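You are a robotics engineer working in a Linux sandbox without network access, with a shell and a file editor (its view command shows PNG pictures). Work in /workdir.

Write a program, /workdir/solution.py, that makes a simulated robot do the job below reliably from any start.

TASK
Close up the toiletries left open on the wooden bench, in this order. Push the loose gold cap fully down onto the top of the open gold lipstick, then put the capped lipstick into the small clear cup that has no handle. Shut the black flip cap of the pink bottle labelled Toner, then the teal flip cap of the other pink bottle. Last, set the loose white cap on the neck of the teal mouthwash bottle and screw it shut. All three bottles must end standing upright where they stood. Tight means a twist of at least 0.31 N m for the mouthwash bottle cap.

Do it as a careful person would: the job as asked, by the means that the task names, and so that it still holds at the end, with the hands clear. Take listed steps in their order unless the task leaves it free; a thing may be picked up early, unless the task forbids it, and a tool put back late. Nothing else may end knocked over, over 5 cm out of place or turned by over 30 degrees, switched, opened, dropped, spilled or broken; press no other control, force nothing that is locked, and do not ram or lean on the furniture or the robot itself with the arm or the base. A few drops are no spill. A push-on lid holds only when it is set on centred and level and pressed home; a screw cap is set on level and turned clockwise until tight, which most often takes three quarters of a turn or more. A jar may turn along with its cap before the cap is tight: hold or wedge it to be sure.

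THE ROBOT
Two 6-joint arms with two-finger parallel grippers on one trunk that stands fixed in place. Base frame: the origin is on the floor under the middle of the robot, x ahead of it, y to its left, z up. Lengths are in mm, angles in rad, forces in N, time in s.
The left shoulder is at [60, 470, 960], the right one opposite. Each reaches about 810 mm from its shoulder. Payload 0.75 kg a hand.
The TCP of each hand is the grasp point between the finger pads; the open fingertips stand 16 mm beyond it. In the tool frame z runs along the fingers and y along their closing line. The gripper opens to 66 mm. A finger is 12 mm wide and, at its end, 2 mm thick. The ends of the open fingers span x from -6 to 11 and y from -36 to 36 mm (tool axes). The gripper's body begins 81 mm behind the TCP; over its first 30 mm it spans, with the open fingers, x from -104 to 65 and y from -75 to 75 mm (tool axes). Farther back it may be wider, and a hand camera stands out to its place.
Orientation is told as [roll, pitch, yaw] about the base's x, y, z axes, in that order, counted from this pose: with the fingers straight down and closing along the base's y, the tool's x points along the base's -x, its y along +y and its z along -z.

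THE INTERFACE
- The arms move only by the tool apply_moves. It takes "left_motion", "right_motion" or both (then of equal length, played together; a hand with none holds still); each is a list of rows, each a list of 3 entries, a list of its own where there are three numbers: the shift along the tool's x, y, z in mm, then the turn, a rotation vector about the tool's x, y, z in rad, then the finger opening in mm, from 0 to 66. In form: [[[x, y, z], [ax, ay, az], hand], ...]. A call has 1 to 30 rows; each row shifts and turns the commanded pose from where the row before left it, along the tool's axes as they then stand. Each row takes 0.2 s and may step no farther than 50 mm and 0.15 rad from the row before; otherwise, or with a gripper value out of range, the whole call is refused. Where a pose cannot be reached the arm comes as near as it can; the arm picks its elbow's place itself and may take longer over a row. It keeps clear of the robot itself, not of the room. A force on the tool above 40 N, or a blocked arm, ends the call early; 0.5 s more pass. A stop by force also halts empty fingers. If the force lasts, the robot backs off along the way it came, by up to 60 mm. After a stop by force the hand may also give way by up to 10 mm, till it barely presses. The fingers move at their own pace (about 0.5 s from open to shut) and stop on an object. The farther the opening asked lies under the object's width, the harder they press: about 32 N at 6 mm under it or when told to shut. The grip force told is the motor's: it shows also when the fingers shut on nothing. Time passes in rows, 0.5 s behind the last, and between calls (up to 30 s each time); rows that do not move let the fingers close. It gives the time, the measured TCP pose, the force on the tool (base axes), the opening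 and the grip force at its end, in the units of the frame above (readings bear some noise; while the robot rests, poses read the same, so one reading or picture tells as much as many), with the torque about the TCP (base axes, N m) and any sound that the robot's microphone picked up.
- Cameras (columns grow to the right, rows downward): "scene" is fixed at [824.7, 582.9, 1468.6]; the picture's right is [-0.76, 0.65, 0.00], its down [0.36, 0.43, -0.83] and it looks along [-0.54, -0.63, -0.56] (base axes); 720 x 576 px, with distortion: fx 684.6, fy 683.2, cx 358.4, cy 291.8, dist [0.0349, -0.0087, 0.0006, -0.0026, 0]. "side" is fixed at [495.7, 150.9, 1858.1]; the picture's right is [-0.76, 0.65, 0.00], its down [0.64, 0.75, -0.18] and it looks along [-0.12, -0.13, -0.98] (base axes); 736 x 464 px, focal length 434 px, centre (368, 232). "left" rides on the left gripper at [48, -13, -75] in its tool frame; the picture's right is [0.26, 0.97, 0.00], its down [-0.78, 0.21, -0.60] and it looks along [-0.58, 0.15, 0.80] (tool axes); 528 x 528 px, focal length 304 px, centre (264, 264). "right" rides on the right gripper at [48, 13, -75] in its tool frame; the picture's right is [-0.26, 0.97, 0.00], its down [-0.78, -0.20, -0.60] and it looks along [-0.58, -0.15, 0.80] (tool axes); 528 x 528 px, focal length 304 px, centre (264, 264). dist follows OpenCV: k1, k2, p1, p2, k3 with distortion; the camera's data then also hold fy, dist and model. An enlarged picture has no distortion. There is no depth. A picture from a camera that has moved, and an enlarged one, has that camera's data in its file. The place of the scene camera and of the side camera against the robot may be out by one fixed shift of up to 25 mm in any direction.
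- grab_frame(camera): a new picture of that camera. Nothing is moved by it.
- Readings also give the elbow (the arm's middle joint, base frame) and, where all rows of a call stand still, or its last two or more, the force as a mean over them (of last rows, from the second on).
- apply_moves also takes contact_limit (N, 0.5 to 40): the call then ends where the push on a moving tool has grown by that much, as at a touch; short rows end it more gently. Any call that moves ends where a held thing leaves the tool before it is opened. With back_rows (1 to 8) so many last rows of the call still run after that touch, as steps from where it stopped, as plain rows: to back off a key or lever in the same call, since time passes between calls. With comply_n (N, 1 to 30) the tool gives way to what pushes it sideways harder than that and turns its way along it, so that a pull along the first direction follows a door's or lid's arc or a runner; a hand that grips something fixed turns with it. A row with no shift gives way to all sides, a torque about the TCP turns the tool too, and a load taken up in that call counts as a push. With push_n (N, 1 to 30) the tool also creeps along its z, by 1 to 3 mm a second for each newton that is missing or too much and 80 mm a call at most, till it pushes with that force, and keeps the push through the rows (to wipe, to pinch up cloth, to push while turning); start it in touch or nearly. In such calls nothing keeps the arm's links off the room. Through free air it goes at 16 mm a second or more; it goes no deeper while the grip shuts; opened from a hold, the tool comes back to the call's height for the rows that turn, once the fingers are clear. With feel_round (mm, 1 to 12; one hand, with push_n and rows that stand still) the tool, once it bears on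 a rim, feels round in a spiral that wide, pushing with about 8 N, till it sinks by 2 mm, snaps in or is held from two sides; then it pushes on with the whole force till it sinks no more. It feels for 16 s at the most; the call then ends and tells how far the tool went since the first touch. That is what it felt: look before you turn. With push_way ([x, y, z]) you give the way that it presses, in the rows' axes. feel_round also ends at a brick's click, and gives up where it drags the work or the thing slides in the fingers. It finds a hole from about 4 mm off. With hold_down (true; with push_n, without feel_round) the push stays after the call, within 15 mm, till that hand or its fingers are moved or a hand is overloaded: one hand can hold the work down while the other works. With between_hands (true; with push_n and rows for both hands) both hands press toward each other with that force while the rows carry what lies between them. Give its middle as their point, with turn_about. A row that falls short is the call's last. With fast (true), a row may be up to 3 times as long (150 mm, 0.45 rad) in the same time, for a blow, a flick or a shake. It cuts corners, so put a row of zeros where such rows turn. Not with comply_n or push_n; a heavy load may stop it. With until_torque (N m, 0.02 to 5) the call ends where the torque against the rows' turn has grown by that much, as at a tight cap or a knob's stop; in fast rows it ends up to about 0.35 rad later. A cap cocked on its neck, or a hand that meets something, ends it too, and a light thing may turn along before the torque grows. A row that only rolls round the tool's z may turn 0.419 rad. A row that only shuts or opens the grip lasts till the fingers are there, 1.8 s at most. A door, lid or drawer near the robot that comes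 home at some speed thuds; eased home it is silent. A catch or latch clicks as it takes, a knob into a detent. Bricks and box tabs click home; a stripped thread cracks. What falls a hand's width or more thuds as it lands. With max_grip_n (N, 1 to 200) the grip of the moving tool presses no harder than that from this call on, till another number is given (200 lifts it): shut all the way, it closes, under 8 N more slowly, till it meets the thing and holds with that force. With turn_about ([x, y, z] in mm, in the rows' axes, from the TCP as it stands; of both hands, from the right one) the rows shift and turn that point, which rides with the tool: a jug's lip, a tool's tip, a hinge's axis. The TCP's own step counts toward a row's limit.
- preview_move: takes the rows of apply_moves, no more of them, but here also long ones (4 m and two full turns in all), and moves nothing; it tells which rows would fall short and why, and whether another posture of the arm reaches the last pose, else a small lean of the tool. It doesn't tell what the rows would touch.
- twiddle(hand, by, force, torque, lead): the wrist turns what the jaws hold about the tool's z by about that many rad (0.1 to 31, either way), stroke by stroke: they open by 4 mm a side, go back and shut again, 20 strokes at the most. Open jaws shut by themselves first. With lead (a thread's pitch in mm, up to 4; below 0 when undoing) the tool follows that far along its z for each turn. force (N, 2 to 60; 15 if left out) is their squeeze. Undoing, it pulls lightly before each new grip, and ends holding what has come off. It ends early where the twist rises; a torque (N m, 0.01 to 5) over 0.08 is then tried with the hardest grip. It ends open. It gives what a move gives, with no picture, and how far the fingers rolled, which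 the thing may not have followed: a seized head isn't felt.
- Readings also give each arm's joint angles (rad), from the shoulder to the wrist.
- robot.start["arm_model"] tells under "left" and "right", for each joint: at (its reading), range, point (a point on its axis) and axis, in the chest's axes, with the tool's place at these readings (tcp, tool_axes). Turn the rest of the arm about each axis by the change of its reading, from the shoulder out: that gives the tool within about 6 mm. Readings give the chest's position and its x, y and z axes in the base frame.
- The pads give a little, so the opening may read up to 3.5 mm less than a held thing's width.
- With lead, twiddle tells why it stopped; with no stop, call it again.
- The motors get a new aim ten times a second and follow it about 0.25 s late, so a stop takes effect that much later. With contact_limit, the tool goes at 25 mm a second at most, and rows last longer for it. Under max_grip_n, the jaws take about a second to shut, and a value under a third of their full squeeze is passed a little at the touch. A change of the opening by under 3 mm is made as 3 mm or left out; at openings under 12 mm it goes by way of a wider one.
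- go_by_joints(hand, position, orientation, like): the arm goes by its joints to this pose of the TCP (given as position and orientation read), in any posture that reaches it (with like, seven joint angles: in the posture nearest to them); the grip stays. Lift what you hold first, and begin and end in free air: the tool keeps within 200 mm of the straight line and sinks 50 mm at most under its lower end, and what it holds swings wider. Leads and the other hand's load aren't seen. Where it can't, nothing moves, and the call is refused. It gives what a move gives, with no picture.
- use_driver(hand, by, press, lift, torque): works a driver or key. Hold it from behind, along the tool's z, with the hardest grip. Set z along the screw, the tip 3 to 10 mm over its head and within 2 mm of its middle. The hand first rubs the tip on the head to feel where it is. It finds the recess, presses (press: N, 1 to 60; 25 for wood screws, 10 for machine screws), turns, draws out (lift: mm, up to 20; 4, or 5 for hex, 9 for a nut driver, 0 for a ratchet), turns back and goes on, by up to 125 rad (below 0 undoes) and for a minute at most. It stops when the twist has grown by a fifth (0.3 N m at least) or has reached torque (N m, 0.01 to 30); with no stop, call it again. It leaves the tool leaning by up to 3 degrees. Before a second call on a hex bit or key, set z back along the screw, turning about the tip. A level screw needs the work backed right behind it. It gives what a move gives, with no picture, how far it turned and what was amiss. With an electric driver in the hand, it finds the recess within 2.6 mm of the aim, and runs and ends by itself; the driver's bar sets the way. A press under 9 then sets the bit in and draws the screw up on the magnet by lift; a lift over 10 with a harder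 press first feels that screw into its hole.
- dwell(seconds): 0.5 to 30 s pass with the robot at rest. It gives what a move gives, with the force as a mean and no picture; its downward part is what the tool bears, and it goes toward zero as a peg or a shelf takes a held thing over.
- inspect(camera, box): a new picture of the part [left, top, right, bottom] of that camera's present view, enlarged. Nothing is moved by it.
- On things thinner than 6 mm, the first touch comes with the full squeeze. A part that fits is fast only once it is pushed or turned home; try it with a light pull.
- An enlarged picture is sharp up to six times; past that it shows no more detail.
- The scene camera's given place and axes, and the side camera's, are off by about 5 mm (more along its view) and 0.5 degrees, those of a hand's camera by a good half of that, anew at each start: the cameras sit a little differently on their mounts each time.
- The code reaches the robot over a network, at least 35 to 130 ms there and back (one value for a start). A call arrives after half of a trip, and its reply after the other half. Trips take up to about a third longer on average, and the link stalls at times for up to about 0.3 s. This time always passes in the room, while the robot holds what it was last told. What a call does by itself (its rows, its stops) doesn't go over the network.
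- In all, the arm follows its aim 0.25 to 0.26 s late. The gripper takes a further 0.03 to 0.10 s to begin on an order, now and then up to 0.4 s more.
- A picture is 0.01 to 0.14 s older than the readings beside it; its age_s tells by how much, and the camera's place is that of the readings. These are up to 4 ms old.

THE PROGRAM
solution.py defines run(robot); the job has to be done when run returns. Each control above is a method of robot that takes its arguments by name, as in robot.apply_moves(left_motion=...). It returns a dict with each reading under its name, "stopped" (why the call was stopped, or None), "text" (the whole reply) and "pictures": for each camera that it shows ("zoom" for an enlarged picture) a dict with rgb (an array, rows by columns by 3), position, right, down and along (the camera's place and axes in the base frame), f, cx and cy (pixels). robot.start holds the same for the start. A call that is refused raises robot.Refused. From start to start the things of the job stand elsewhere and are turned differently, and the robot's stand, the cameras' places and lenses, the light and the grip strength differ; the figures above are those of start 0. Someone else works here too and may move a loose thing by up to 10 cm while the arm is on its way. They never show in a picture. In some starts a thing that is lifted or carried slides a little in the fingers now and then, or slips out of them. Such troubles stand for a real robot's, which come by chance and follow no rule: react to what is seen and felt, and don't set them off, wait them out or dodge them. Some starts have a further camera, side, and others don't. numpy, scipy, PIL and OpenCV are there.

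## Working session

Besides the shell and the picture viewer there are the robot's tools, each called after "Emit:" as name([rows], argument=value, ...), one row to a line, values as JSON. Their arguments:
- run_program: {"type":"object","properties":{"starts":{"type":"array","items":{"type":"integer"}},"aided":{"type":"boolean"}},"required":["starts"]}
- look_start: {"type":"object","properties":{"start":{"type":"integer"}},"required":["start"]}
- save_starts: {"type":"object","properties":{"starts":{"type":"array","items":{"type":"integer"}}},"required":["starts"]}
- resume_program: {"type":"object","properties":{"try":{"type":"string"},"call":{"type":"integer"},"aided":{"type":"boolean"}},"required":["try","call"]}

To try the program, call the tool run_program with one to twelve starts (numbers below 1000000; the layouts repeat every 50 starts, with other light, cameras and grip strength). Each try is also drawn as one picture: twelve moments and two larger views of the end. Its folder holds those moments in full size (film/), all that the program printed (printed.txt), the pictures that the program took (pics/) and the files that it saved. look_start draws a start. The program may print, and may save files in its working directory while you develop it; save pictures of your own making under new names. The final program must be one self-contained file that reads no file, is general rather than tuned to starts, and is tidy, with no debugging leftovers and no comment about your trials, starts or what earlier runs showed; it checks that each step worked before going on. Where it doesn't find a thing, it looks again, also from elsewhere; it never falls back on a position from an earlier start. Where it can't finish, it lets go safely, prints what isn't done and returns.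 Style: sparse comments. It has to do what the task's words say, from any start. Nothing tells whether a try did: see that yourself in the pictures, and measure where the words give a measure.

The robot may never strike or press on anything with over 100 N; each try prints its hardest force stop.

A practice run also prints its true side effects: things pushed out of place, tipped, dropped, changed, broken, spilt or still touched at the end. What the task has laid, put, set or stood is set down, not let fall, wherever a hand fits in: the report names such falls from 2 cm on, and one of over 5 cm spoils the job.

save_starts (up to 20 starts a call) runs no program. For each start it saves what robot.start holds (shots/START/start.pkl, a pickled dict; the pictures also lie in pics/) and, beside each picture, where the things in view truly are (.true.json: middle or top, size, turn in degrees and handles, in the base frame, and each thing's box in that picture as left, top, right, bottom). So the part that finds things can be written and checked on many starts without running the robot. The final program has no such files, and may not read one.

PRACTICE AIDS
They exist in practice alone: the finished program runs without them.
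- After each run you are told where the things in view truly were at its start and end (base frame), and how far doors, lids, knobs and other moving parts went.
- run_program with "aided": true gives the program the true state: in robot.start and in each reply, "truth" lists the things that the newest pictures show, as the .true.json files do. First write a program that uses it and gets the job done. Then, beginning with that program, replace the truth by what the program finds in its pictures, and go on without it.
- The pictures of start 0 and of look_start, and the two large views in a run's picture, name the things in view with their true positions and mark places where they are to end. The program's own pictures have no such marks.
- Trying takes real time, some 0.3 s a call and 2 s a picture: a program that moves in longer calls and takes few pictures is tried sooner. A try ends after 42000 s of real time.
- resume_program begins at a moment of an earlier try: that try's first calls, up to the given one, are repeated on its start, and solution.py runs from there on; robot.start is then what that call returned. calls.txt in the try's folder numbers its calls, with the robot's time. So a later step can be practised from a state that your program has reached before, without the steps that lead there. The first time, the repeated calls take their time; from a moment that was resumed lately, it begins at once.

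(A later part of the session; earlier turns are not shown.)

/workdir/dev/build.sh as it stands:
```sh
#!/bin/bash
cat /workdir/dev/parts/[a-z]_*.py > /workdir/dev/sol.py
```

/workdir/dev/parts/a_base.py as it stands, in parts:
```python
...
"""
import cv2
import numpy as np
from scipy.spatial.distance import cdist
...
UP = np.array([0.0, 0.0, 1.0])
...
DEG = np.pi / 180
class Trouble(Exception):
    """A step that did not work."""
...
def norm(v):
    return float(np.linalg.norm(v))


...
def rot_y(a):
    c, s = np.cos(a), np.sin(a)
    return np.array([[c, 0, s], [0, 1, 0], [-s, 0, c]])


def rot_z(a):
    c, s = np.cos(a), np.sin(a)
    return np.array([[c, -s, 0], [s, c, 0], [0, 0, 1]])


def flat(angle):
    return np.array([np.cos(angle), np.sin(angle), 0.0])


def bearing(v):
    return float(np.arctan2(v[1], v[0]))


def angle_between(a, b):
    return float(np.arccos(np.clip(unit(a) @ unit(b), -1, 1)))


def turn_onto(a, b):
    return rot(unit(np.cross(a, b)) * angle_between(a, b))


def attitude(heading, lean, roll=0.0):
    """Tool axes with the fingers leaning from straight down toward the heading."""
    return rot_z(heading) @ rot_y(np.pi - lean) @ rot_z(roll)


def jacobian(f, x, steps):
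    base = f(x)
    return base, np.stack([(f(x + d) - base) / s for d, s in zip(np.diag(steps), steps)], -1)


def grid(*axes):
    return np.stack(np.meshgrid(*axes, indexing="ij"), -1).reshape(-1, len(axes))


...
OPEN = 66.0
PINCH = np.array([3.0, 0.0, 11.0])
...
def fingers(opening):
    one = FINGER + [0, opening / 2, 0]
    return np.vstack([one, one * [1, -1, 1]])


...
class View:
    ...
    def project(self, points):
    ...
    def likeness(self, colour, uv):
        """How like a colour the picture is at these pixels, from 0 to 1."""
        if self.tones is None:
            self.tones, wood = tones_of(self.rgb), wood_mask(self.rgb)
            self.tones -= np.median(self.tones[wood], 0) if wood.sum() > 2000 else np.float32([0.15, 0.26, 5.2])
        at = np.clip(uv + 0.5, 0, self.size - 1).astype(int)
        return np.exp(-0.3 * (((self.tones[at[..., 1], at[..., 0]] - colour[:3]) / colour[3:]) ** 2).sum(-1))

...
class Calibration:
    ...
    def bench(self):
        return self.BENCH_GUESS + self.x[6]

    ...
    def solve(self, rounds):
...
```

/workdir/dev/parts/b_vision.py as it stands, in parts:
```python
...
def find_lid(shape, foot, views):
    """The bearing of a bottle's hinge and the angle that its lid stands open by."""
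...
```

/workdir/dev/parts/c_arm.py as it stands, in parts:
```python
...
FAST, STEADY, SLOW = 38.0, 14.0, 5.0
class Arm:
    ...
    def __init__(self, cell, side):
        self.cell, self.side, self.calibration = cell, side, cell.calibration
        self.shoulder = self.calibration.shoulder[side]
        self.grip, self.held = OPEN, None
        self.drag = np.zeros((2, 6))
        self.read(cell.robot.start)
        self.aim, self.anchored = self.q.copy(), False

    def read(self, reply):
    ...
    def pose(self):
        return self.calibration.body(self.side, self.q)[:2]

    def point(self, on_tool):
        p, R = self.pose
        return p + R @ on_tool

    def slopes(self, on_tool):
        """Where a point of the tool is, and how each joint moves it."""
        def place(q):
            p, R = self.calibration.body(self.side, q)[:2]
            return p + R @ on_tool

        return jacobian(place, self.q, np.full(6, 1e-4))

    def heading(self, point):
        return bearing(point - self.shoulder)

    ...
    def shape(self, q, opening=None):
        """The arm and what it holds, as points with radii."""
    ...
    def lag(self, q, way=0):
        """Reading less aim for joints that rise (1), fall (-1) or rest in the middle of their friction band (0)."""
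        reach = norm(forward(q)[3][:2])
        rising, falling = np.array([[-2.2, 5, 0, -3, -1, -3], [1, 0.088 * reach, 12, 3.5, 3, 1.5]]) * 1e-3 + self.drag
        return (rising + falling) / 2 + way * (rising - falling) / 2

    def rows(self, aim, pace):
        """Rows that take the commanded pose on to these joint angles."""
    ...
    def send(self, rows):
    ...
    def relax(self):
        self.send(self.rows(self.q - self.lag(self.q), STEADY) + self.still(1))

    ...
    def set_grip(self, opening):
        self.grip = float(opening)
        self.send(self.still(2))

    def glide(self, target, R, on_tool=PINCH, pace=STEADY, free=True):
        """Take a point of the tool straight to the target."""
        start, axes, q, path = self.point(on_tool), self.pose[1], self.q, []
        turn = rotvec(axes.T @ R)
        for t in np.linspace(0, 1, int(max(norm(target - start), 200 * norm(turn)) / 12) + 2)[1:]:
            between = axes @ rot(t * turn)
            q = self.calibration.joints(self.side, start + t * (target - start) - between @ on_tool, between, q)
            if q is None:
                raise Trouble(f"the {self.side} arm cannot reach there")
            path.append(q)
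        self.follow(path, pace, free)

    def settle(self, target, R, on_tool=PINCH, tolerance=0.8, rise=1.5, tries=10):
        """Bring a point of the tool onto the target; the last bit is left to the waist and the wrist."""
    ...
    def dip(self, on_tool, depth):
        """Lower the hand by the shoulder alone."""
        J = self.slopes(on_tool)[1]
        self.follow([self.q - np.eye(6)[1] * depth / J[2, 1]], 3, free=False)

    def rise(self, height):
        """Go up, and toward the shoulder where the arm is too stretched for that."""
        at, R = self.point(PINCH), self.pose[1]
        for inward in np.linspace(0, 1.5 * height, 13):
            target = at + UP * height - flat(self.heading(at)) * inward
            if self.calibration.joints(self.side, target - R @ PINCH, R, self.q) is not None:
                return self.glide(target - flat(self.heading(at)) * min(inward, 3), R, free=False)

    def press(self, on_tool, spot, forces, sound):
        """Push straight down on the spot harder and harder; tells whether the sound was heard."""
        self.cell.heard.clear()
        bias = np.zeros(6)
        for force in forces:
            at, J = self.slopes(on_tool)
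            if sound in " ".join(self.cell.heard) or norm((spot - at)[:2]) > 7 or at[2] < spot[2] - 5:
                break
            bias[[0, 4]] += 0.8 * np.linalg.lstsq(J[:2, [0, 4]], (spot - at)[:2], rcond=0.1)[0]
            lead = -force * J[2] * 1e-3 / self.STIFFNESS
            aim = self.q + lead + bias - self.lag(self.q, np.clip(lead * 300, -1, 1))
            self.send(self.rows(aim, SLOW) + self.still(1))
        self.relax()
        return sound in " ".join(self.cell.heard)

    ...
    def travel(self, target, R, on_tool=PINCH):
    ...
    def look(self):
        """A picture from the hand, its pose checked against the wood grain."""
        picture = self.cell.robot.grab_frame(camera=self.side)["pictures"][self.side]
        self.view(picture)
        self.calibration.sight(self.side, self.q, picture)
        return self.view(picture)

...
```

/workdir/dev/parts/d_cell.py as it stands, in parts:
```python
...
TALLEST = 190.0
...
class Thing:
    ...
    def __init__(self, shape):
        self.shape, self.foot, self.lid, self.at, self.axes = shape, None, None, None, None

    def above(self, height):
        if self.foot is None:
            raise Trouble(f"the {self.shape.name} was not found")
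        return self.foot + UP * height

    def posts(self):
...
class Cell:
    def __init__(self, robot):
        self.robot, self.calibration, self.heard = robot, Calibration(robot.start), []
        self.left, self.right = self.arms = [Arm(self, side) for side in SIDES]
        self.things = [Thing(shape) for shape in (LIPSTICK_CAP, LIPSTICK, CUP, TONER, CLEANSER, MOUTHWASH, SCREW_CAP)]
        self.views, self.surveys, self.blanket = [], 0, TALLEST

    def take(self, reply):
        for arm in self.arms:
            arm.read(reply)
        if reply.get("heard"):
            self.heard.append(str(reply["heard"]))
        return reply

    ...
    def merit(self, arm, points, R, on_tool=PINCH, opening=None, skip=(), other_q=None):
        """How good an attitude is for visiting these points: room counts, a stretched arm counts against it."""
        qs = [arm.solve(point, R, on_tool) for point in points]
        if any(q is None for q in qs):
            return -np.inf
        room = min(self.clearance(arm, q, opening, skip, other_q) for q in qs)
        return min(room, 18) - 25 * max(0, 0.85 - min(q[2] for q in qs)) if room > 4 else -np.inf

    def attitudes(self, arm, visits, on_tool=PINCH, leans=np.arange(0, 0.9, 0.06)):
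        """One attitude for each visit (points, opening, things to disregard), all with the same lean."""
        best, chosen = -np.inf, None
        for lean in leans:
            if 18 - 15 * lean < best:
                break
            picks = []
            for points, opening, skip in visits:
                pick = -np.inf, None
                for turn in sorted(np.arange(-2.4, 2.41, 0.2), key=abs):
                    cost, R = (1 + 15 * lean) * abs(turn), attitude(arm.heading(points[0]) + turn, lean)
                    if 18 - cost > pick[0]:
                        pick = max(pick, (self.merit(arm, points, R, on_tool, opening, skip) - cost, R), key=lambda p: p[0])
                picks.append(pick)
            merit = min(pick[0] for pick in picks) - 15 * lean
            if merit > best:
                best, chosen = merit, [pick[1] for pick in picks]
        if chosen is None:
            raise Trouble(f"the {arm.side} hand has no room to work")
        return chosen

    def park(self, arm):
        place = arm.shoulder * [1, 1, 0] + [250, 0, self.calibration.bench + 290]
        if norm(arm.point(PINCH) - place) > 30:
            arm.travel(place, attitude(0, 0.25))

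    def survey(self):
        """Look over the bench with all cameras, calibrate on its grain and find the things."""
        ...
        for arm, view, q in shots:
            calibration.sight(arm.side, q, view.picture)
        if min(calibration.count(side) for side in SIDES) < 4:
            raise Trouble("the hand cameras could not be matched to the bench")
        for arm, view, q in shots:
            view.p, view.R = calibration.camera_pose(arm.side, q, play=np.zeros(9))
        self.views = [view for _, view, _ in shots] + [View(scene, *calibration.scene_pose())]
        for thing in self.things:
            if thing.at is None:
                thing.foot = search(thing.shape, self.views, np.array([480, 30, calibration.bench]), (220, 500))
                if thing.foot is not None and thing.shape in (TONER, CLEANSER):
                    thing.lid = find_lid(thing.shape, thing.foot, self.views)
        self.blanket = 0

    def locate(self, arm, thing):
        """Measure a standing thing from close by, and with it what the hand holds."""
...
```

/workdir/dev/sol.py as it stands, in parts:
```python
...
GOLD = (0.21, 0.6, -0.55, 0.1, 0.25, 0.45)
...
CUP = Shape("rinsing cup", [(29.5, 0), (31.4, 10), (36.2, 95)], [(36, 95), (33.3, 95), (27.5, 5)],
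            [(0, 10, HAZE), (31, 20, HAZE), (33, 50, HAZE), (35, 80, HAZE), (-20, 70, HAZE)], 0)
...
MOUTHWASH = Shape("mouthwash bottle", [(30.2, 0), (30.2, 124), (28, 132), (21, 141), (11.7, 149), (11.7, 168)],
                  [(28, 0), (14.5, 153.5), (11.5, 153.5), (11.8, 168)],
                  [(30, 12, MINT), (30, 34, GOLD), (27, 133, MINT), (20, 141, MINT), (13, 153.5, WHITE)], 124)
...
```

```bash
cd /workdir/dev; cat > parts/e_job.py <<'E'


# ---------------------------------------------------------------- the job

FINGERTIP = np.array([5.0, 0.0, 15.5])
ROLL_AXIS = np.array([0.0, 0.0, 11.0])
BODY_GRIP = np.array([3.0, 0.0, 6.0])
SLEEVE_TOP, SLEEVE_FOOT, CUP_FLOOR, NECK_SEAT, WAIST = 48.6, 27.6, 8.0, 158.5, 90.0
# Offsets (outward, sideways) to try when a cap lands on the rim.
PECKS = [(0, 0), (0, 0), (0.7, 0), (-0.7, 0), (0, 0.6), (0, -0.6), (1.3, 0), (-1.3, 0), (0.7, 0.6), (-0.7, -0.6),
         (0.7, -0.6), (-0.7, 0.6), (2, 0), (-2, 0)]
# The fingertip's way over a flip lid: from the hinge toward the front, and above the hinge.
SWIPE = [(-28, 27), (-2, 27), (5, 26), (12, 24), (18, 20), (22, 15), (24, 11)]
TWIST = 0.4


class Job:
    def __init__(self, robot):
        self.cell = Cell(robot)
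        self.gold_cap, self.lipstick, self.cup, self.toner, self.cleanser, self.mouthwash, self.white_cap = self.cell.things
        self.home, self.tight = None, False

    def pick(self, arm, thing, height, R):
        """Take a standing thing between the fingertips, this far above its foot."""
        arm.set_grip(2 * thing.shape.radius + 22)
        arm.travel(thing.above(thing.shape.height + 60), R)
        self.cell.locate(arm, thing)
        arm.settle(thing.above(thing.shape.height + 14), R, tolerance=3)
        self.cell.locate(arm, thing)
        arm.glide(thing.above(height + 3), R, pace=SLOW)
        arm.settle(thing.above(height), R, rise=1.2)
        arm.grasp(thing)
        arm.rise(25)

    def fit_on(self, arm, base, R, mouth):
        """Lower the held cap over the mouth of a standing thing, and try again where it lands on the rim."""
        cap, top = arm.held, base.shape.height
        arm.travel(base.above(top + 40), R, cap.at)
        self.cell.locate(arm, base)
        for out, aside in PECKS:
            R = turn_onto(R @ cap.axes[:, 2], UP) @ R
            arm.settle(base.above(top + (8 if mouth < top else 20)), R, cap.at)
            self.cell.locate(arm, base)
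            swing = arm.slopes(cap.at)[1][:, 1]
            start = base.above(mouth) + 3 * swing / swing[2] + rot_z(arm.heading(base.foot)) @ [out, aside, 0]
            arm.glide(start + 2 * UP, R, cap.at, SLOW)
            arm.settle(start, R, cap.at, tolerance=0.35, rise=1.8)
            arm.dip(cap.at, (arm.point(cap.at) - base.above(mouth - 9))[2])
            if arm.point(cap.at)[2] < base.above(mouth - 4)[2]:
                return R
            arm.rise(10)
        raise Trouble(f"the {cap.shape.name} would not go on")

    def cap_lipstick(self):
        cell, arm, cap, stick = self.cell, self.cell.left, self.gold_cap, self.lipstick
        visits = [([stick.above(h) for h in (64, 144)], 26, (stick,)), ([self.cup.above(h) for h in (75, 175)], 26, (self.cup,))]
        if arm.held:
            R = cell.attitudes(arm, visits[:1], [arm.held.lean])[0]
        else:
            R, _, pick = cell.attitudes(arm, visits + [([cap.above(h) for h in (36, 106)], 43, (cap,))])
            self.pick(arm, cap, 36, pick)
        R = self.fit_on(arm, stick, R, SLEEVE_TOP)
        seat = arm.point(cap.at) * [1, 1, 0] + stick.above(SLEEVE_FOOT) * UP
        arm.glide(seat + UP, R, cap.at, SLOW, free=False)
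        snapped = arm.press(cap.at, seat, np.arange(3, 17, 2.5), "snap")
        if not snapped:
            arm.release(45)
            arm.rise(25)
            stick.shape = CAPPED_LIPSTICK
            cell.things.remove(cap)
            snapped = self.push_down(arm, stick, R, stick.above(CAPPED_LIPSTICK.height) - stick.foot, "snap")
            arm.rise(25)
            if not snapped:
                raise Trouble("the lipstick cap did not snap on")
            return
        cell.things.remove(cap)
        stick.shape, stick.foot = CAPPED_LIPSTICK, None
        stick.at, stick.axes, arm.held = cap.at - cap.axes[:, 2] * SLEEVE_FOOT, cap.axes, stick
        arm.rise(25)

    def push_down(self, arm, thing, R, offset, sound):
        """Press with the closed fingers on a spot of a standing thing until the sound tells that it is home."""
        arm.set_grip(0)
        arm.settle(thing.foot + offset + 4 * UP, R, FINGERTIP)
        arm.dip(FINGERTIP, 4)
        return arm.press(FINGERTIP, thing.foot + offset, np.arange(3, 28, 2), sound)

    def place_in_cup(self, arm, R):
        """The lowest place for the held thing's foot at which the fingers clear the cup's wall."""
        load, inside = arm.held, self.cup.shape.outline - [3, 0]
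        points = (np.vstack([fingers(27), load.at + load.shape.skin @ load.axes.T]) - load.at) @ R.T
        shifts = grid(np.arange(-18, 19, 1.0), [0], [0]) @ rot_z(bearing(-R[:, 0])).T
        for height in np.arange(CUP_FLOOR, CUP_FLOOR + 45, 2):
            low = points[points[:, 2] + height < inside[-1, 1] + 3]
            gaps = (np.interp(low[:, 2] + height, inside[:, 1], inside[:, 0])
                    - np.linalg.norm(low[:, :2] + shifts[:, None, :2], axis=2)).min(1)
            if gaps.max() > 1.5:
                return shifts[gaps.argmax()] + UP * height
        raise Trouble("the fingers do not fit into the cup")

    def stow_lipstick(self):
        cell, arm, stick, cup = self.cell, self.cell.left, self.lipstick, self.cup
        visit = [cup.above(h) for h in (75, 175)], 26, (cup,)
        if not arm.held:
            self.pick(arm, stick, 63, cell.attitudes(arm, [([stick.above(h) for h in (63, 134)], 43, (stick,)), visit])[0])
        R = cell.attitudes(arm, [visit], [stick.lean])[0]
        arm.travel(cup.above(CUP.height + 22), R, stick.at)
        cell.locate(arm, cup)
        place = self.place_in_cup(arm, R)
        arm.settle(cup.above(CUP.height - 30) + place * [1, 1, 0], R, stick.at)
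        cell.locate(arm, cup)
        arm.glide(cup.foot + place + 4 * UP, R, stick.at, SLOW)
        arm.glide(cup.foot + place, R, stick.at, SLOW, free=False)
        arm.release(27)
        cell.things.remove(stick)
        arm.rise(60)
        view = arm.look()
        inside = cup.foot + grid(np.arange(-20, 21, 4), np.arange(-20, 21, 4), [12, 25])
        if np.sort(view.likeness(GOLD, view.project(inside)))[-10] < 0.3:
            raise Trouble("the lipstick does not show in the cup")

    def shut_lid(self, bottle):
        cell = self.cell
        if bottle.foot is None:
            raise Trouble(f"the {bottle.shape.name} was not found")
        way = bottle.lid[0]

        def over(forward, height):
            return flat(way) * (bottle.shape.outline[-1, 0] + 0.6 - forward) + UP * (bottle.shape.height + 0.5 + height)

        stops = [bottle.foot + over(*stop) for stop in ((-5, 65), (-28, 45), SWIPE[0], SWIPE[-1])]
        arm, other = sorted(cell.arms, key=lambda arm: norm(bottle.foot - arm.shoulder))
        cell.park(other)
        R = cell.attitudes(arm, [(stops, 0, (bottle,))], np.arange(0.12, 1.3, 0.06), FINGERTIP)[0]
        arm.set_grip(0)
        arm.travel(stops[0], R, FINGERTIP)
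        cell.locate(arm, bottle)
        arm.glide(bottle.foot + over(-28, 45), R, FINGERTIP)
        for stop in SWIPE:
            arm.glide(bottle.foot + over(*stop), R, FINGERTIP, SLOW)
        bottle.lid = None
        for forward in (24, 29):
            clicked = self.push_down(arm, bottle, R, over(forward, 6.6), "click")
            arm.rise(30)
            view = cell.locate(arm, bottle)
            if clicked and find_lid(bottle.shape, bottle.foot, [view])[1] < 25 * DEG:
                return
        raise Trouble(f"the lid of the {bottle.shape.name} did not click shut")

    def cap_mouthwash(self):
        cell, arm, cap, bottle = self.cell, self.cell.right, self.white_cap, self.mouthwash
        cell.park(cell.left)
        visit = [bottle.above(h) for h in (168, 220)], 45, (bottle,)
        if arm.held:
            R = cell.attitudes(arm, [visit], [cap.lean])[0]
        else:
            R, pick = cell.attitudes(arm, [visit, ([cap.above(h) for h in (10, 76)], 52, (cap,))])
            self.pick(arm, cap, 10, pick)
        R = self.fit_on(arm, bottle, R, MOUTHWASH.height)
        arm.press(cap.at, arm.point(cap.at) * [1, 1, 0] + bottle.above(NECK_SEAT) * UP, (2, 4), "")
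        arm.release(45)
        cap.base = bottle
        arm.rise(25)

    def plan_hold(self):
        """Which hand holds the mouthwash bottle and how, and where the other can turn its cap from straight above."""
        cell, bottle, plans = self.cell, self.mouthwash, []
        own = bottle, self.white_cap
        posts = cell.posts(own)
        spots = bottle.foot + grid(np.arange(-260, 61, 20), np.arange(-200, 361, 20), [0])
        spots = spots[spots[:, 0] >= min(thing.foot[0] for thing in cell.things if thing.foot is not None) - 1]
        for holder, turner in (cell.arms, cell.arms[::-1]):
            def hold(foot, turn):
                return attitude(holder.heading(foot) + turn, 1.35)

            def room(foot, turn, back=0):
                return cell.merit(holder, [foot + UP * WAIST], hold(foot, turn), BODY_GRIP + [0, 0, back], OPEN, own)

            turns = {turn: min(room(foot, turn, back) for foot in (bottle.foot, self.home) for back in (0, 70)) - 8 * abs(turn)
                     for turn in np.arange(-1.2, 1.21, 0.1)}
            turn = max(turns, key=turns.get)
            for spot in sorted(spots, key=lambda spot: norm(spot - bottle.foot)) if turns[turn] > -np.inf else []:
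                way = np.vstack([np.linspace(end, spot, 9) for end in (bottle.foot, self.home)])
                top = [spot + UP * h for h in (162, 195)]
                if ((norm(spot - bottle.foot) == 0 or (cdist(way[:, :2], posts[:, :2]) - posts[:, 2]).min() > 42)
                        and cell.merit(turner, top, attitude(turner.heading(spot), 0), ROLL_AXIS, 45, own) > 12
                        and min(room(foot, turn) for foot in way) > 6):
                    plans.append((turns[turn] - norm(spot - bottle.foot) / 25, holder, turner, turn, spot))
                    break
        if not plans:
            raise Trouble("there is no room to hold the mouthwash bottle")
        return max(plans, key=lambda plan: plan[0])[1:]

    def carry(self, arm, spot):
        """Take the held bottle to another place, just clear of the bench."""
        at, (p, R) = arm.held.at, arm.pose
        start = arm.point(at)
        if norm((spot - start)[:2]) < 6:
            return
        arm.load = 3.0
        for _ in range(4):
            arm.glide(start + 10 * UP, R, at, SLOW, free=False)
            arm.load += 0.3 * (start[2] + 10 - arm.point(at)[2])
        R = rot_z(arm.heading(spot) - arm.heading(start)) @ R
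        arm.glide(spot + 10 * UP, R, at, 9)
        arm.settle(spot + 7 * UP, R, at, tolerance=1.5, rise=3)
        arm.glide(spot, R, at, 3, free=False)
        arm.load = 0.0
        arm.relax()

    def tighten(self, arm, cap):
        """Turn the cap clockwise, stroke by stroke, until it resists."""
        R = attitude(arm.heading(cap.foot), 0, -2.5)
        arm.set_grip(45)
        arm.travel(cap.above(36), R, ROLL_AXIS)
        self.cell.locate(arm, cap)
        arm.glide(cap.above(9), R, ROLL_AXIS, SLOW)
        twists = []
        for stroke in range(4):
            arm.settle(cap.above(6 - min(stroke, 1) * 2), R, ROLL_AXIS, tolerance=0.5)
            arm.set_grip(0)
            while arm.q[5] < 2.5:
                if abs(arm.opening - 29) > 2.5:
                    raise Trouble("the mouthwash cap does not sit well in the fingers")
                excess = twists[-1] - np.median(twists[:10]) if twists else 0
                if excess > TWIST:
                    arm.release(45)
                    return
                arm.roll(0.14 if excess < 0.1 else 0.05)
                twists.append(arm.moment[2])
            arm.release(45)
            arm.roll(-5)
        raise Trouble("the mouthwash cap does not get tight")

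    def screw_mouthwash(self):
        cell, bottle, cap = self.cell, self.mouthwash, self.white_cap
        for arm in cell.arms:
            cell.park(arm)
        self.home = bottle.above(0) if self.home is None else self.home
        holder, turner, turn, spot = self.plan_hold()
        R = attitude(holder.heading(bottle.foot) + turn, 1.35)
        holder.set_grip(OPEN)
        holder.travel(bottle.above(WAIST), R, BODY_GRIP + [0, 0, 70])
        cell.locate(holder, bottle)
        holder.settle(bottle.above(WAIST), R, BODY_GRIP + [0, 0, 42], tolerance=1.5, rise=3)
        cell.locate(holder, bottle)
        holder.glide(bottle.above(WAIST), R, BODY_GRIP, SLOW)
        holder.grasp(bottle)
        if not self.tight:
            self.carry(holder, spot)
            cap.foot = holder.point(bottle.at) + UP * NECK_SEAT
            self.tighten(turner, cap)
            self.tight = True
            turner.rise(30)
            cell.park(turner)
        self.carry(holder, self.home)
        holder.release(OPEN)
        holder.glide(holder.point(BODY_GRIP), holder.pose[1], BODY_GRIP + [0, 0, 70], SLOW)
        cell.locate(holder, bottle)
        if norm(bottle.foot - self.home) > 12:
            raise Trouble("the mouthwash bottle is not back in its place")

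    def recover(self):
        for arm in self.cell.arms:
            arm.relax()
            arm.rise(40)
        self.cell.survey()

    def run(self):
        steps = [("look over the bench", self.cell.survey),
                 ("cap the lipstick", self.cap_lipstick),
                 ("put the lipstick into the cup", self.stow_lipstick),
                 ("shut the toner", lambda: self.shut_lid(self.toner)),
                 ("shut the other pink bottle", lambda: self.shut_lid(self.cleanser)),
                 ("set the cap on the mouthwash", self.cap_mouthwash),
                 ("screw the mouthwash shut", self.screw_mouthwash)]
        for name, step in steps:
            for attempt in range(1):
                try:
                    step()
                    break
                except (Trouble, self.cell.robot.Refused) as trouble:
                    print(f"{name}: {trouble}")
                    self.recover()
            else:
                print(f"Not done: {name}")
        for arm in self.cell.arms:
            self.cell.park(arm)


def run(robot):
    Job(robot).run()
E
python3 - <<'E'
import re
p='/workdir/dev/parts/c_arm.py'; s=open(p).read()
s=s.replace("self.grip, self.held = OPEN, None","self.grip, self.held, self.load = OPEN, None, 0.0")
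s=s.replace('''        reach = norm(forward(q)[3][:2])
        rising, falling = np.array([[-2.2, 5, 0, -3, -1, -3], [1, 0.088 * reach, 12, 3.5, 3, 1.5]]) * 1e-3 + self.drag
        return (rising + falling) / 2 + way * (rising - falling) / 2
''','''        reach = norm(forward(q)[3][:2])
        rising, falling = np.array([[-2.2, 5, 0, -3, -1, -3], [1, 0.088 * reach, 12, 3.5, 3, 1.5]]) * 1e-3 + self.drag
        lever = jacobian(lambda q: forward(q)[0], q, np.full(6, 1e-4))[1][2] if self.load else 0
        return (rising + falling) / 2 + way * (rising - falling) / 2 - self.load * lever * 1e-3 / self.STIFFNESS
''')
s=s.replace('''    def glide(self, target''','''    def grasp(self, thing):
        self.set_grip(0)
        if not -5 < self.opening - 2 * thing.shape.radius < 2:
            raise Trouble(f"the {self.side} hand missed the {thing.shape.name}")
        p, R = self.pose
        thing.at, thing.axes = (thing.foot - p) @ R * [1, 0, 1], rot_y(np.arctan2(R[2, 0], R[2, 2]))
        thing.foot, self.held = None, thing

    def release(self, opening):
        self.relax()
        if self.held:
            self.held.foot = self.point(self.held.at) * [1, 1, 0] + UP * self.calibration.bench
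            self.held.at, self.held = None, None
        self.set_grip(opening)

    def roll(self, angle):
        self.send(self.rows(self.aim + np.eye(6)[5] * angle, 42))

    def glide(self, target''')
s=s.replace('''            if sound in " ".join(self.cell.heard) or norm''','''            if sound in self.cell.heard or norm''')
s=s.replace('''return sound in " ".join(self.cell.heard)''','return sound in self.cell.heard')
open(p,'w').write(s)
p='/workdir/dev/parts/d_cell.py'; s=open(p).read()
s=s.replace('''self.axes = shape, None, None, None, None
''','''self.axes = shape, None, None, None, None
        self.base = None

    @property
    def lean(self):
        return angle_between(self.axes[:, 2], -UP)
''')
s=s.replace("self.heard.append(str(reply[\"heard\"]))","self.heard += re.findall(\"[a-z]+\", str(reply[\"heard\"]))")
s=s.replace("def attitudes(self, arm, visits, on_tool=PINCH, leans=np.arange(0, 0.9, 0.06)):","def attitudes(self, arm, visits, leans=np.arange(0, 0.9, 0.06), on_tool=PINCH):")
s=s.replace("            if thing.at is None:\n","            if thing.at is None and thing.base is None:\n")
open(p,'w').write(s)
p='/workdir/dev/parts/a_base.py'; s=open(p).read()
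s=s.replace("import cv2\n","import re\n\nimport cv2\n",1)
open(p,'w').write(s)
E
./build.sh; python3 -c "import sol"; python3 - <<'E'
import sys; sys.path.insert(0,'/workdir/dev')
import rec
T=rec.load('017_start0')
print({str(r.get('heard')) for _,_,r in T}, [k for k in T[-1][2] if 'right' not in k and 'left' not in k])
for run in ('008_start0','009_start0','010_start0','011_start0'):
    try:
        T=rec.load(run); print(run,{str(r.get('heard')) for _,_,r in T})
    except Exception as e: print(run,e)
print(T[0][2]['truth'][:3])
E
```

```text
{'None'} ['stopped', 'text', 'taken', 'truth', 'pictures']
008_start0 {'snap', 'None'}
009_start0 {'None'}
010_start0 {'thud', 'None'}
011_start0 {'None'}
[{'name': 'lipstick', 'centre': [403.0, 67.0, 884.0], 'size': [21.0, 21.0, 68.0], 'yaw': -78.0, 'tilt': 0, 'foot_top_z': [850.0, 918.0]}, {'name': 'rinsing cup', 'centre': [539.0, 305.0, 898.0], 'size': [72.0, 72.0, 95.0], 'yaw': -80.0, 'tilt': 0, 'foot_top_z': [850.0, 945.0]}, {'name': 'toner bottle lid', 'centre': [563.0, 30.0, 1009.0], 'handles': [[567.0, 30.0, 1026.0]], 'moves': 'turns', 'axis': [0.0, 1.0, 0.0], 'pivot': [557.0, 30.0, 992.0], 'now': 100.0, 'shut_open': [0.0, 150.0]}]
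```

```bash
cd /workdir/dev; cat > plan1.py <<'E'
import sys,pickle,time; from sol import *
np.set_printoptions(precision=2,suppress=True,linewidth=200)
L=pickle.load(open('layouts.pkl','rb')); start=pickle.load(open('/workdir/shots/0/start.pkl','rb'))
class R0: pass
def setup(l):
    rb=R0(); rb.start=start; job=Job(rb); cell=job.cell; cell.blanket=0
    for t in cell.things: t.foot=np.r_[l[t.shape.name][:2],850.]
    job.toner.lid=(0,100*DEG); job.cleanser.lid=(np.pi,100*DEG)
    for arm in cell.arms: arm.q=arm.solve(arm.shoulder*[1,1,0]+[250,0,1140],attitude(0,0.25))
    return job,cell
def d(arm,R,P): 
    return f"({np.arccos(-R[2,2]):.2f},{(bearing(-R[:,0])-arm.heading(P)+np.pi)%(2*np.pi)-np.pi:+.1f})"
if __name__=='__main__':
  for i in range(int(sys.argv[1]),int(sys.argv[2])):
    job,cell=setup(L[i]); t=time.time(); out=[str(i)]
    arm,cap,stick=cell.left,job.gold_cap,job.lipstick
    try:
        visits = [([stick.above(h) for h in (64, 144)], 26, (stick,)), ([job.cup.above(h) for h in (75, 175)], 26, (job.cup,)),([cap.above(h) for h in (36, 106)], 43, (cap,))]
        Rs=cell.attitudes(arm,visits); out+=['lip']+[d(arm,R,v[0][0]) for R,v in zip(Rs,visits)]
        R=Rs[1]; stick.shape=CAPPED_LIPSTICK; stick.axes=rot_y(np.arctan2(R[2,0],R[2,2])); stick.at=PINCH-stick.axes[:,2]*63.6; arm.held=stick
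        out+=[str(job.place_in_cup(arm,R).round())]; arm.held=None
    except Trouble as e: out.append(str(e))
    cell.things.remove(cap); cell.things.remove(stick)
    for bottle in (job.toner,job.cleanser):
        way=bottle.lid[0]
        def over(forward, height):
            return flat(way) * (bottle.shape.outline[-1, 0] + 0.6 - forward) + UP * (bottle.shape.height + 0.5 + height)
        stops = [bottle.foot + over(*stop) for stop in ((-5, 65), (-28, 45), SWIPE[0], SWIPE[-1])]
        arm, other = sorted(cell.arms, key=lambda arm: norm(bottle.foot - arm.shoulder))
        try: out+=[arm.side[0]+d(arm,cell.attitudes(arm, [(stops, 0, (bottle,))], np.arange(0.12, 1.3, 0.06), FINGERTIP)[0],stops[0])]
        except Trouble as e: out.append(str(e))
        bottle.lid=None
    arm,cap,bottle=cell.right,job.white_cap,job.mouthwash
    try:
        visits=[([bottle.above(h) for h in (168, 220)], 45, (bottle,)), ([cap.above(h) for h in (10, 76)], 52, (cap,))]
        out+=['cap']+[d(arm,R,v[0][0]) for R,v in zip(cell.attitudes(arm,visits),visits)]
    except Trouble as e: out.append(str(e))
    cap.foot=bottle.above(NECK_SEAT); job.home=bottle.foot
    try:
        h,tu,turn,spot=job.plan_hold(); out+=[h.side,f'{turn:.1f}',str((spot-bottle.foot)[:2])]
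    except Trouble as e: out.append(str(e))
    print(*out,f'{time.time()-t:.0f}s',flush=True)
E
ls ../shots | head -3; (python3 plan1.py 0 20 > /tmp/p1.txt 2>&1 & python3 plan1.py 20 40 > /tmp/p2.txt 2>&1; wait); cat /tmp/p1.txt /tmp/p2.txt
```

```text
0
1
10
0 lip (0.06,+0.0) (0.06,+0.0) (0.06,+0.0) [0. 0. 8.] l(0.84,+0.0) r(0.18,+0.0) cap (0.36,+0.0) (0.36,+0.4) left 0.0 [0. 0.] 0s
1 lip (0.42,+0.0) (0.42,+0.0) (0.42,+0.0) [12. -5. 12.] r(1.08,+0.0) r(0.30,+0.0) cap (0.48,+0.0) (0.48,+0.0) right 0.0 [ 0. 80.] 0s
2 lip (0.12,+0.0) (0.12,+0.0) (0.12,+0.0) [ 5. -2.  8.] r(1.14,+0.4) r(0.30,+0.0) cap (0.66,+0.0) (0.66,+0.0) there is no room to hold the mouthwash bottle 0s
3 lip (0.36,+0.0) (0.36,+0.0) (0.36,+0.0) [ 9. -5. 12.] r(0.72,+0.0) r(0.12,+0.0) cap (0.24,+0.0) (0.24,+0.0) there is no room to hold the mouthwash bottle 0s
4 lip (0.36,+0.0) (0.36,+0.0) (0.36,+0.4) [ 9. -5. 12.] r(0.90,+0.0) r(0.12,+0.0) cap (0.36,+0.0) (0.36,+0.0) left 0.0 [  0. -40.] 0s
5 lip (0.30,+0.0) (0.30,+0.0) (0.30,+0.4) [ 8. -5. 10.] r(0.90,-0.2) r(0.12,+0.0) cap (0.42,+0.0) (0.42,+0.0) left 0.2 [-60. -20.] 0s
6 lip (0.30,+0.0) (0.30,+0.0) (0.30,+0.0) [ 8. -4. 10.] r(0.90,+0.0) r(0.18,+0.0) cap (0.18,+0.0) (0.18,-0.4) right 0.0 [-40. 360.] 0s
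7 lip (0.30,+0.0) (0.30,+0.0) (0.30,+0.0) [ 9. -3. 10.] r(0.90,+0.0) r(0.12,+0.0) cap (0.12,+0.0) (0.12,-0.4) left 0.0 [0. 0.] 0s
8 lip (0.48,+0.0) (0.48,+0.0) (0.48,+0.0) [13. -4. 14.] r(1.02,+0.0) r(0.30,+0.0) cap (0.24,+0.0) (0.24,-0.4) left 0.0 [  0. -40.] 0s
9 lip (0.12,+0.0) (0.12,+0.0) (0.12,-0.6) [ 5. -2.  8.] r(0.90,+0.0) r(0.18,+0.0) cap (0.54,+0.0) (0.54,+0.0) left 0.0 [   0. -120.] 0s
10 lip (0.00,+0.0) (0.00,+0.0) (0.00,+0.0) [-1.  0.  8.] l(0.84,+0.0) r(0.18,+0.0) cap (0.60,+0.0) (0.60,+0.0) left 0.0 [0. 0.] 0s
11 lip (0.18,+0.4) (0.18,+0.0) (0.18,+0.2) [ 5. -3.  8.] r(0.90,+0.0) r(0.12,+0.0) cap (0.60,+0.0) (0.60,+0.0) right 0.0 [-20. 100.] 0s
12 lip (0.24,+0.0) (0.24,+0.0) (0.24,+0.0) [ 7. -2.  8.] r(0.90,+0.0) r(0.12,+0.0) cap (0.18,+0.0) (0.18,+0.0) left 0.0 [0. 0.] 0s
13 lip (0.48,+0.0) (0.48,+0.0) (0.48,+0.0) [12. -6. 14.] r(0.96,-0.4) r(0.12,+0.0) cap (0.36,+0.0) (0.36,+0.0) left 0.0 [  0. -60.] 0s
14 lip (0.18,+0.0) (0.18,+0.0) (0.18,+1.0) [ 5. -4.  8.] r(0.90,+0.0) r(0.18,+0.0) cap (0.06,+0.0) (0.06,+0.0) left 0.0 [0. 0.] 0s
15 lip (0.00,+0.0) (0.00,+0.0) (0.00,+0.0) [-1.  0.  8.] r(1.08,+0.0) r(0.30,+0.0) cap (0.48,+0.0) (0.48,+0.0) there is no room to hold the mouthwash bottle 0s
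16 lip (0.24,+0.0) (0.24,+0.0) (0.24,+0.0) [ 7. -1.  8.] l(1.02,+0.0) r(0.36,+0.0) cap (0.42,+0.0) (0.42,+0.0) left 0.0 [  0. -40.] 0s
17 lip (0.24,+0.0) (0.24,+0.0) (0.24,+0.0) [ 5. -4.  8.] r(0.84,+0.0) r(0.12,+0.0) cap (0.24,+0.0) (0.24,+0.0) left 0.0 [  0. -20.] 0s
18 lip (0.00,+0.0) (0.00,+0.0) (0.00,+0.0) [-1.  0.  8.] l(0.84,+0.0) r(0.18,+0.0) cap (0.54,+0.0) (0.54,+0.0) left 0.0 [0. 0.] 0s
19 lip (0.06,+0.0) (0.06,+0.0) (0.06,+0.0) [0. 0. 8.] l(1.02,+0.0) r(0.36,+0.0) cap (0.30,+0.0) (0.30,+0.0) left 0.0 [  0. -40.] 0s
20 lip (0.42,+0.0) (0.42,+0.0) (0.42,+0.0) [13. -3. 12.] r(0.84,+0.0) r(0.12,+0.0) cap (0.24,+0.0) (0.24,+0.0) left 0.0 [  0. -20.] 0s
21 lip (0.06,+0.0) (0.06,+0.0) (0.06,+0.0) [0. 0. 8.] l(0.72,+0.0) r(0.30,+0.0) cap (0.42,+0.0) (0.42,+0.0) left 0.0 [  0. -80.] 0s
22 lip (0.24,+0.0) (0.24,+0.0) (0.24,+0.0) [ 6. -3.  8.] r(0.72,+0.0) r(0.12,+0.0) cap (0.00,+0.0) (0.00,+0.4) left 0.0 [0. 0.] 0s
23 lip (0.00,+0.0) (0.00,+0.0) (0.00,-0.4) [-1.  0.  8.] r(0.96,+0.0) r(0.30,+0.0) cap (0.30,+0.0) (0.30,+0.0) left 0.0 [-20. -20.] 0s
24 lip (0.24,-0.2) (0.24,+0.0) (0.24,+0.0) [ 6. -3.  8.] r(0.90,+0.0) r(0.12,+0.0) cap (0.48,+0.0) (0.48,+0.0) left 0.0 [   0. -100.] 0s
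25 lip (0.00,+0.0) (0.00,+0.0) (0.00,+1.0) [-1.  0.  8.] r(0.90,+0.0) r(0.12,+0.0) cap (0.24,+0.0) (0.24,-0.6) left 0.0 [0. 0.] 0s
26 lip (0.18,+0.0) (0.18,+0.0) (0.18,+0.0) [ 6. -2.  8.] r(0.72,+0.0) r(0.12,+0.0) cap (0.12,+0.0) (0.12,-0.4) there is no room to hold the mouthwash bottle 0s
27 lip (0.24,+0.0) (0.24,+0.0) (0.24,+0.0) [ 7. -2.  8.] r(0.90,+0.0) r(0.12,+0.0) cap (0.00,+0.0) (0.00,+0.8) left 0.0 [0. 0.] 0s
28 lip (0.42,+0.0) (0.42,+0.0) (0.42,+0.0) [12. -4. 12.] l(1.02,+0.0) r(0.36,+0.0) cap (0.30,+0.0) (0.30,+0.0) left 0.0 [  0. -40.] 0s
29 lip (0.06,+0.0) (0.06,+0.0) (0.06,+0.0) [0. 0. 8.] r(0.90,+0.0) r(0.12,+0.0) cap (0.00,+0.0) (0.00,-0.2) left 0.0 [0. 0.] 0s
30 lip (0.06,+0.0) (0.06,+0.0) (0.06,+2.2) [0. 0. 8.] r(0.72,+0.0) r(0.12,+0.0) cap (0.12,+0.0) (0.12,+0.0) left 0.0 [0. 0.] 0s
31 lip (0.66,+0.0) (0.66,+0.0) (0.66,+0.2) [13. -7. 20.] r(0.90,+0.0) r(0.18,+0.0) cap (0.48,+0.0) (0.48,+0.0) there is no room to hold the mouthwash bottle 0s
32 lip (0.48,+0.0) (0.48,+0.0) (0.48,+0.0) [14. -3. 14.] l(0.84,+0.0) r(0.18,+0.0) cap (0.60,+0.0) (0.60,+0.0) there is no room to hold the mouthwash bottle 0s
33 lip (0.06,-0.4) (0.06,+0.0) (0.06,+1.8) [0. 0. 8.] r(0.90,+0.0) r(0.12,+0.0) cap (0.24,+0.0) (0.24,+0.0) left 0.0 [  0. -40.] 0s
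34 lip (0.00,+0.0) (0.00,+0.0) (0.00,-0.8) [-1.  0.  8.] l(0.84,+0.0) r(0.18,+0.0) cap (0.24,+0.0) (0.24,+0.0) left 0.0 [  0. -20.] 0s
35 lip (0.42,+0.0) (0.42,+0.0) (0.42,+0.2) [12. -5. 12.] l(1.02,+0.0) r(0.36,+0.0) cap (0.48,+0.0) (0.48,+0.0) left 0.0 [  0. -80.] 0s
36 lip (0.00,+0.0) (0.00,+0.0) (0.00,+0.0) [-1.  0.  8.] r(0.78,+0.0) r(0.12,+0.0) cap (0.24,+0.0) (0.24,+0.0) left 0.0 [-20.   0.] 0s
37 lip (0.00,+0.0) (0.00,+0.0) (0.00,-0.8) [-1.  0.  8.] l(1.02,+0.0) r(0.36,+0.0) cap (0.60,+0.0) (0.60,+0.0) there is no room to hold the mouthwash bottle 0s
38 lip (0.06,+0.0) (0.06,+0.0) (0.06,+0.0) [0. 0. 8.] r(0.84,+0.4) r(0.12,+0.0) cap (0.36,+0.0) (0.36,+0.0) left 0.0 [  0. -60.] 0s
39 lip (0.18,+0.0) (0.18,+0.0) (0.18,+0.0) [ 6. -2.  8.] r(0.90,+0.0) r(0.12,+0.0) cap (0.18,+0.0) (0.18,-0.6) left 0.0 [0. 0.] 0s
```

```bash
cd /workdir/dev; python3 - <<'E'
p='/workdir/dev/parts/e_job.py'; s=open(p).read()
s=s.replace("spots = spots[spots[:, 0] >= min(thing.foot[0] for thing in cell.things if thing.foot is not None) - 1]","spots = spots[spots[:, 0] >= min(cell.nearest, bottle.foot[0])]")
open(p,'w').write(s)
p='/workdir/dev/parts/d_cell.py'; s=open(p).read()
s=s.replace("self.views, self.surveys, self.blanket = [], 0, TALLEST","self.views, self.surveys, self.blanket, self.nearest = [], 0, TALLEST, np.inf")
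s=s.replace("        self.blanket = 0\n","        self.nearest = min([self.nearest] + [thing.foot[0] for thing in self.things if thing.foot is not None])\n        self.blanket = 0\n")
open(p,'w').write(s)
p='/workdir/dev/plan1.py'; s=open(p).read()
s=s.replace("    job.toner.lid=(0","    cell.nearest=min(t.foot[0] for t in cell.things)\n    job.toner.lid=(0")
open(p,'w').write(s)
E
./build.sh; python3 plan1.py 0 40 | sed 's/lip.*cap (/(/' | paste - -
cat > plan2.py <<'E'
from plan1 import *
for i in map(int,sys.argv[1:]):
    job,cell=setup(L[i]); cell.things.remove(job.gold_cap); cell.things.remove(job.lipstick); job.toner.lid=job.cleanser.lid=None
    b=job.mouthwash; job.white_cap.foot=b.above(158); own=(b,job.white_cap)
    for arm in cell.arms:
      for lean in (1.35,1.2):
        print(i,arm.side,lean,[ f"{min(cell.merit(arm,[b.above(90)],attitude(arm.heading(b.foot)+t,lean),BODY_GRIP+[0,0,back],OPEN,own) for back in (0,70)):.0f}" for t in np.arange(-1.2,1.21,0.2)])
E
python3 plan2.py 2 3 15 26 31 32 37
```

```text
0 (0.36,+0.0) (0.36,+0.4) left 0.0 [0. 0.] 0s	1 (0.48,+0.0) (0.48,+0.0) right 0.0 [ 0. 80.] 0s
2 (0.66,+0.0) (0.66,+0.0) left 0.0 [-80. -80.] 0s	3 (0.24,+0.0) (0.24,+0.0) right -0.1 [-120.  260.] 1s
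4 (0.36,+0.0) (0.36,+0.0) left 0.0 [  0. -40.] 0s	5 (0.42,+0.0) (0.42,+0.0) left 0.2 [-60. -20.] 0s
6 (0.18,+0.0) (0.18,-0.4) right 0.0 [-100.  300.] 0s	7 (0.12,+0.0) (0.12,-0.4) left 0.0 [0. 0.] 0s
8 (0.24,+0.0) (0.24,-0.4) left 0.0 [-20. -20.] 0s	9 (0.54,+0.0) (0.54,+0.0) left 0.0 [-40. -80.] 0s
10 (0.60,+0.0) (0.60,+0.0) left 0.0 [0. 0.] 0s	11 (0.60,+0.0) (0.60,+0.0) left 0.0 [-60. -80.] 0s
12 (0.18,+0.0) (0.18,+0.0) left 0.0 [0. 0.] 0s	13 (0.36,+0.0) (0.36,+0.0) left 0.0 [-40. -20.] 0s
14 (0.06,+0.0) (0.06,+0.0) left 0.0 [0. 0.] 0s	15 (0.48,+0.0) (0.48,+0.0) right -0.7 [-160.  260.] 0s
16 (0.42,+0.0) (0.42,+0.0) left 0.0 [  0. -40.] 0s	17 (0.24,+0.0) (0.24,+0.0) left 0.0 [-20.   0.] 0s
18 (0.54,+0.0) (0.54,+0.0) left 0.0 [0. 0.] 0s	19 (0.30,+0.0) (0.30,+0.0) left 0.0 [  0. -40.] 0s
20 (0.24,+0.0) (0.24,+0.0) left 0.0 [-20.   0.] 0s	21 (0.42,+0.0) (0.42,+0.0) left 0.0 [-40. -40.] 0s
22 (0.00,+0.0) (0.00,+0.4) left 0.0 [0. 0.] 0s	23 (0.30,+0.0) (0.30,+0.0) left 0.0 [-20. -20.] 0s
24 (0.48,+0.0) (0.48,+0.0) left 0.0 [-40. -60.] 0s	25 (0.24,+0.0) (0.24,-0.6) left 0.0 [0. 0.] 0s
26 (0.12,+0.0) (0.12,-0.4) right 0.0 [-140.  260.] 0s	27 (0.00,+0.0) (0.00,+0.8) left 0.0 [0. 0.] 0s
28 (0.30,+0.0) (0.30,+0.0) left 0.0 [  0. -40.] 0s	29 (0.00,+0.0) (0.00,-0.2) left 0.0 [0. 0.] 0s
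30 (0.12,+0.0) (0.12,+0.0) left 0.0 [0. 0.] 0s	31 (0.48,+0.0) (0.48,+0.0) right -0.7 [-160.  340.] 0s
32 (0.60,+0.0) (0.60,+0.0) left 0.4 [-80. -60.] 0s	33 (0.24,+0.0) (0.24,+0.0) left 0.0 [-20. -20.] 0s
34 (0.24,+0.0) (0.24,+0.0) left 0.0 [  0. -20.] 0s	35 (0.48,+0.0) (0.48,+0.0) left 0.0 [-40. -20.] 0s
36 (0.24,+0.0) (0.24,+0.0) left 0.0 [-20.   0.] 0s	37 (0.60,+0.0) (0.60,+0.0) left 0.0 [-100.  -40.] 0s
38 (0.36,+0.0) (0.36,+0.0) left 0.0 [-40. -20.] 0s	39 (0.18,+0.0) (0.18,-0.6) left 0.0 [0. 0.] 0s
2 left 1.35 ['-inf', '-inf', '-inf', '5', '14', '18', '18', '18', '18', '18', '18', '-inf', '-inf']
2 left 1.2 ['-inf', '-inf', '-inf', '-inf', '13', '18', '18', '18', '18', '18', '18', '-inf', '-inf']
2 right 1.35 ['16', '18', '18', '18', '18', '18', '18', '18', '18', '-inf', '-inf', '-inf', '-inf']
2 right 1.2 ['15', '18', '18', '18', '18', '18', '18', '18', '18', '-inf', '6', '-inf', '-inf']
3 left 1.35 ['-inf', '-inf', '-inf', '-inf', '-inf', '-inf', '-inf', '-inf', '-inf', '-inf', '-inf', '-inf', '-inf']
3 left 1.2 ['-inf', '-inf', '-inf', '-inf', '-inf', '-inf', '-inf', '-inf', '-inf', '-inf', '-inf', '-inf', '-inf']
3 right 1.35 ['18', '18', '18', '18', '18', '18', '14', '-inf', '-inf', '-inf', '-inf', '-inf', '-inf']
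3 right 1.2 ['18', '18', '18', '18', '18', '18', '13', '-inf', '-inf', '-inf', '-inf', '-inf', '-inf']
15 left 1.35 ['-inf', '-inf', '-inf', '-inf', '-inf', '-inf', '-inf', '-inf', '-inf', '-inf', '-inf', '-inf', '-inf']
15 left 1.2 ['-inf', '-inf', '-inf', '-inf', '-inf', '-inf', '-inf', '-inf', '-inf', '-inf', '-inf', '-inf', '-inf']
15 right 1.35 ['18', '18', '18', '16', '10', '-inf', '-inf', '-inf', '-inf', '-inf', '-inf', '-inf', '-inf']
15 right 1.2 ['18', '18', '18', '15', '9', '-inf', '-inf', '-inf', '-inf', '-inf', '-inf', '-inf', '-inf']
26 left 1.35 ['-inf', '-inf', '-inf', '-inf', '-inf', '-inf', '-inf', '-inf', '-inf', '-inf', '-inf', '-inf', '-inf']
26 left 1.2 ['-inf', '-inf', '-inf', '-inf', '-inf', '-inf', '-inf', '-inf', '-inf', '-inf', '-inf', '-inf', '-inf']
26 right 1.35 ['18', '18', '18', '18', '18', '18', '18', '13', '-inf', '-inf', '-inf', '-inf', '-inf']
26 right 1.2 ['18', '18', '18', '18', '18', '18', '18', '12', '-inf', '-inf', '-inf', '-inf', '-inf']
31 left 1.35 ['-inf', '-inf', '-inf', '-inf', '-inf', '-inf', '-inf', '-inf', '-inf', '-inf', '-inf', '-inf', '-inf']
31 left 1.2 ['-inf', '-inf', '-inf', '-inf', '-inf', '-inf', '-inf', '-inf', '-inf', '-inf', '-inf', '-inf', '-inf']
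31 right 1.35 ['11', '18', '18', '14', '-inf', '-inf', '-inf', '-inf', '-inf', '-inf', '-inf', '-inf', '-inf']
31 right 1.2 ['11', '18', '18', '12', '-inf', '-inf', '-inf', '-inf', '-inf', '-inf', '-inf', '-inf', '-inf']
32 left 1.35 ['-inf', '-inf', '-inf', '-inf', '-inf', '-inf', '-inf', '11', '18', '18', '16', '-inf', '-inf']
32 left 1.2 ['-inf', '-inf', '-inf', '-inf', '-inf', '-inf', '-inf', '11', '18', '18', '14', '-inf', '-inf']
32 right 1.35 ['18', '18', '18', '18', '18', '18', '7', '-inf', '-inf', '-inf', '-inf', '-inf', '-inf']
32 right 1.2 ['18', '18', '18', '18', '18', '18', '7', '-inf', '-inf', '-inf', '-inf', '-inf', '-inf']
37 left 1.35 ['-inf', '-inf', '-inf', '-inf', '-inf', '-inf', '17', '18', '15', '-inf', '-inf', '-inf', '-inf']
37 left 1.2 ['-inf', '-inf', '-inf', '-inf', '-inf', '-inf', '17', '16', '11', '-inf', '-inf', '-inf', '-inf']
37 right 1.35 ['17', '18', '18', '18', '18', '10', '-inf', '-inf', '-inf', '-inf', '-inf', '-inf', '-inf']
37 right 1.2 ['16', '18', '18', '18', '18', '9', '-inf', '-inf', '-inf', '-inf', '-inf', '-inf', '-inf']
```

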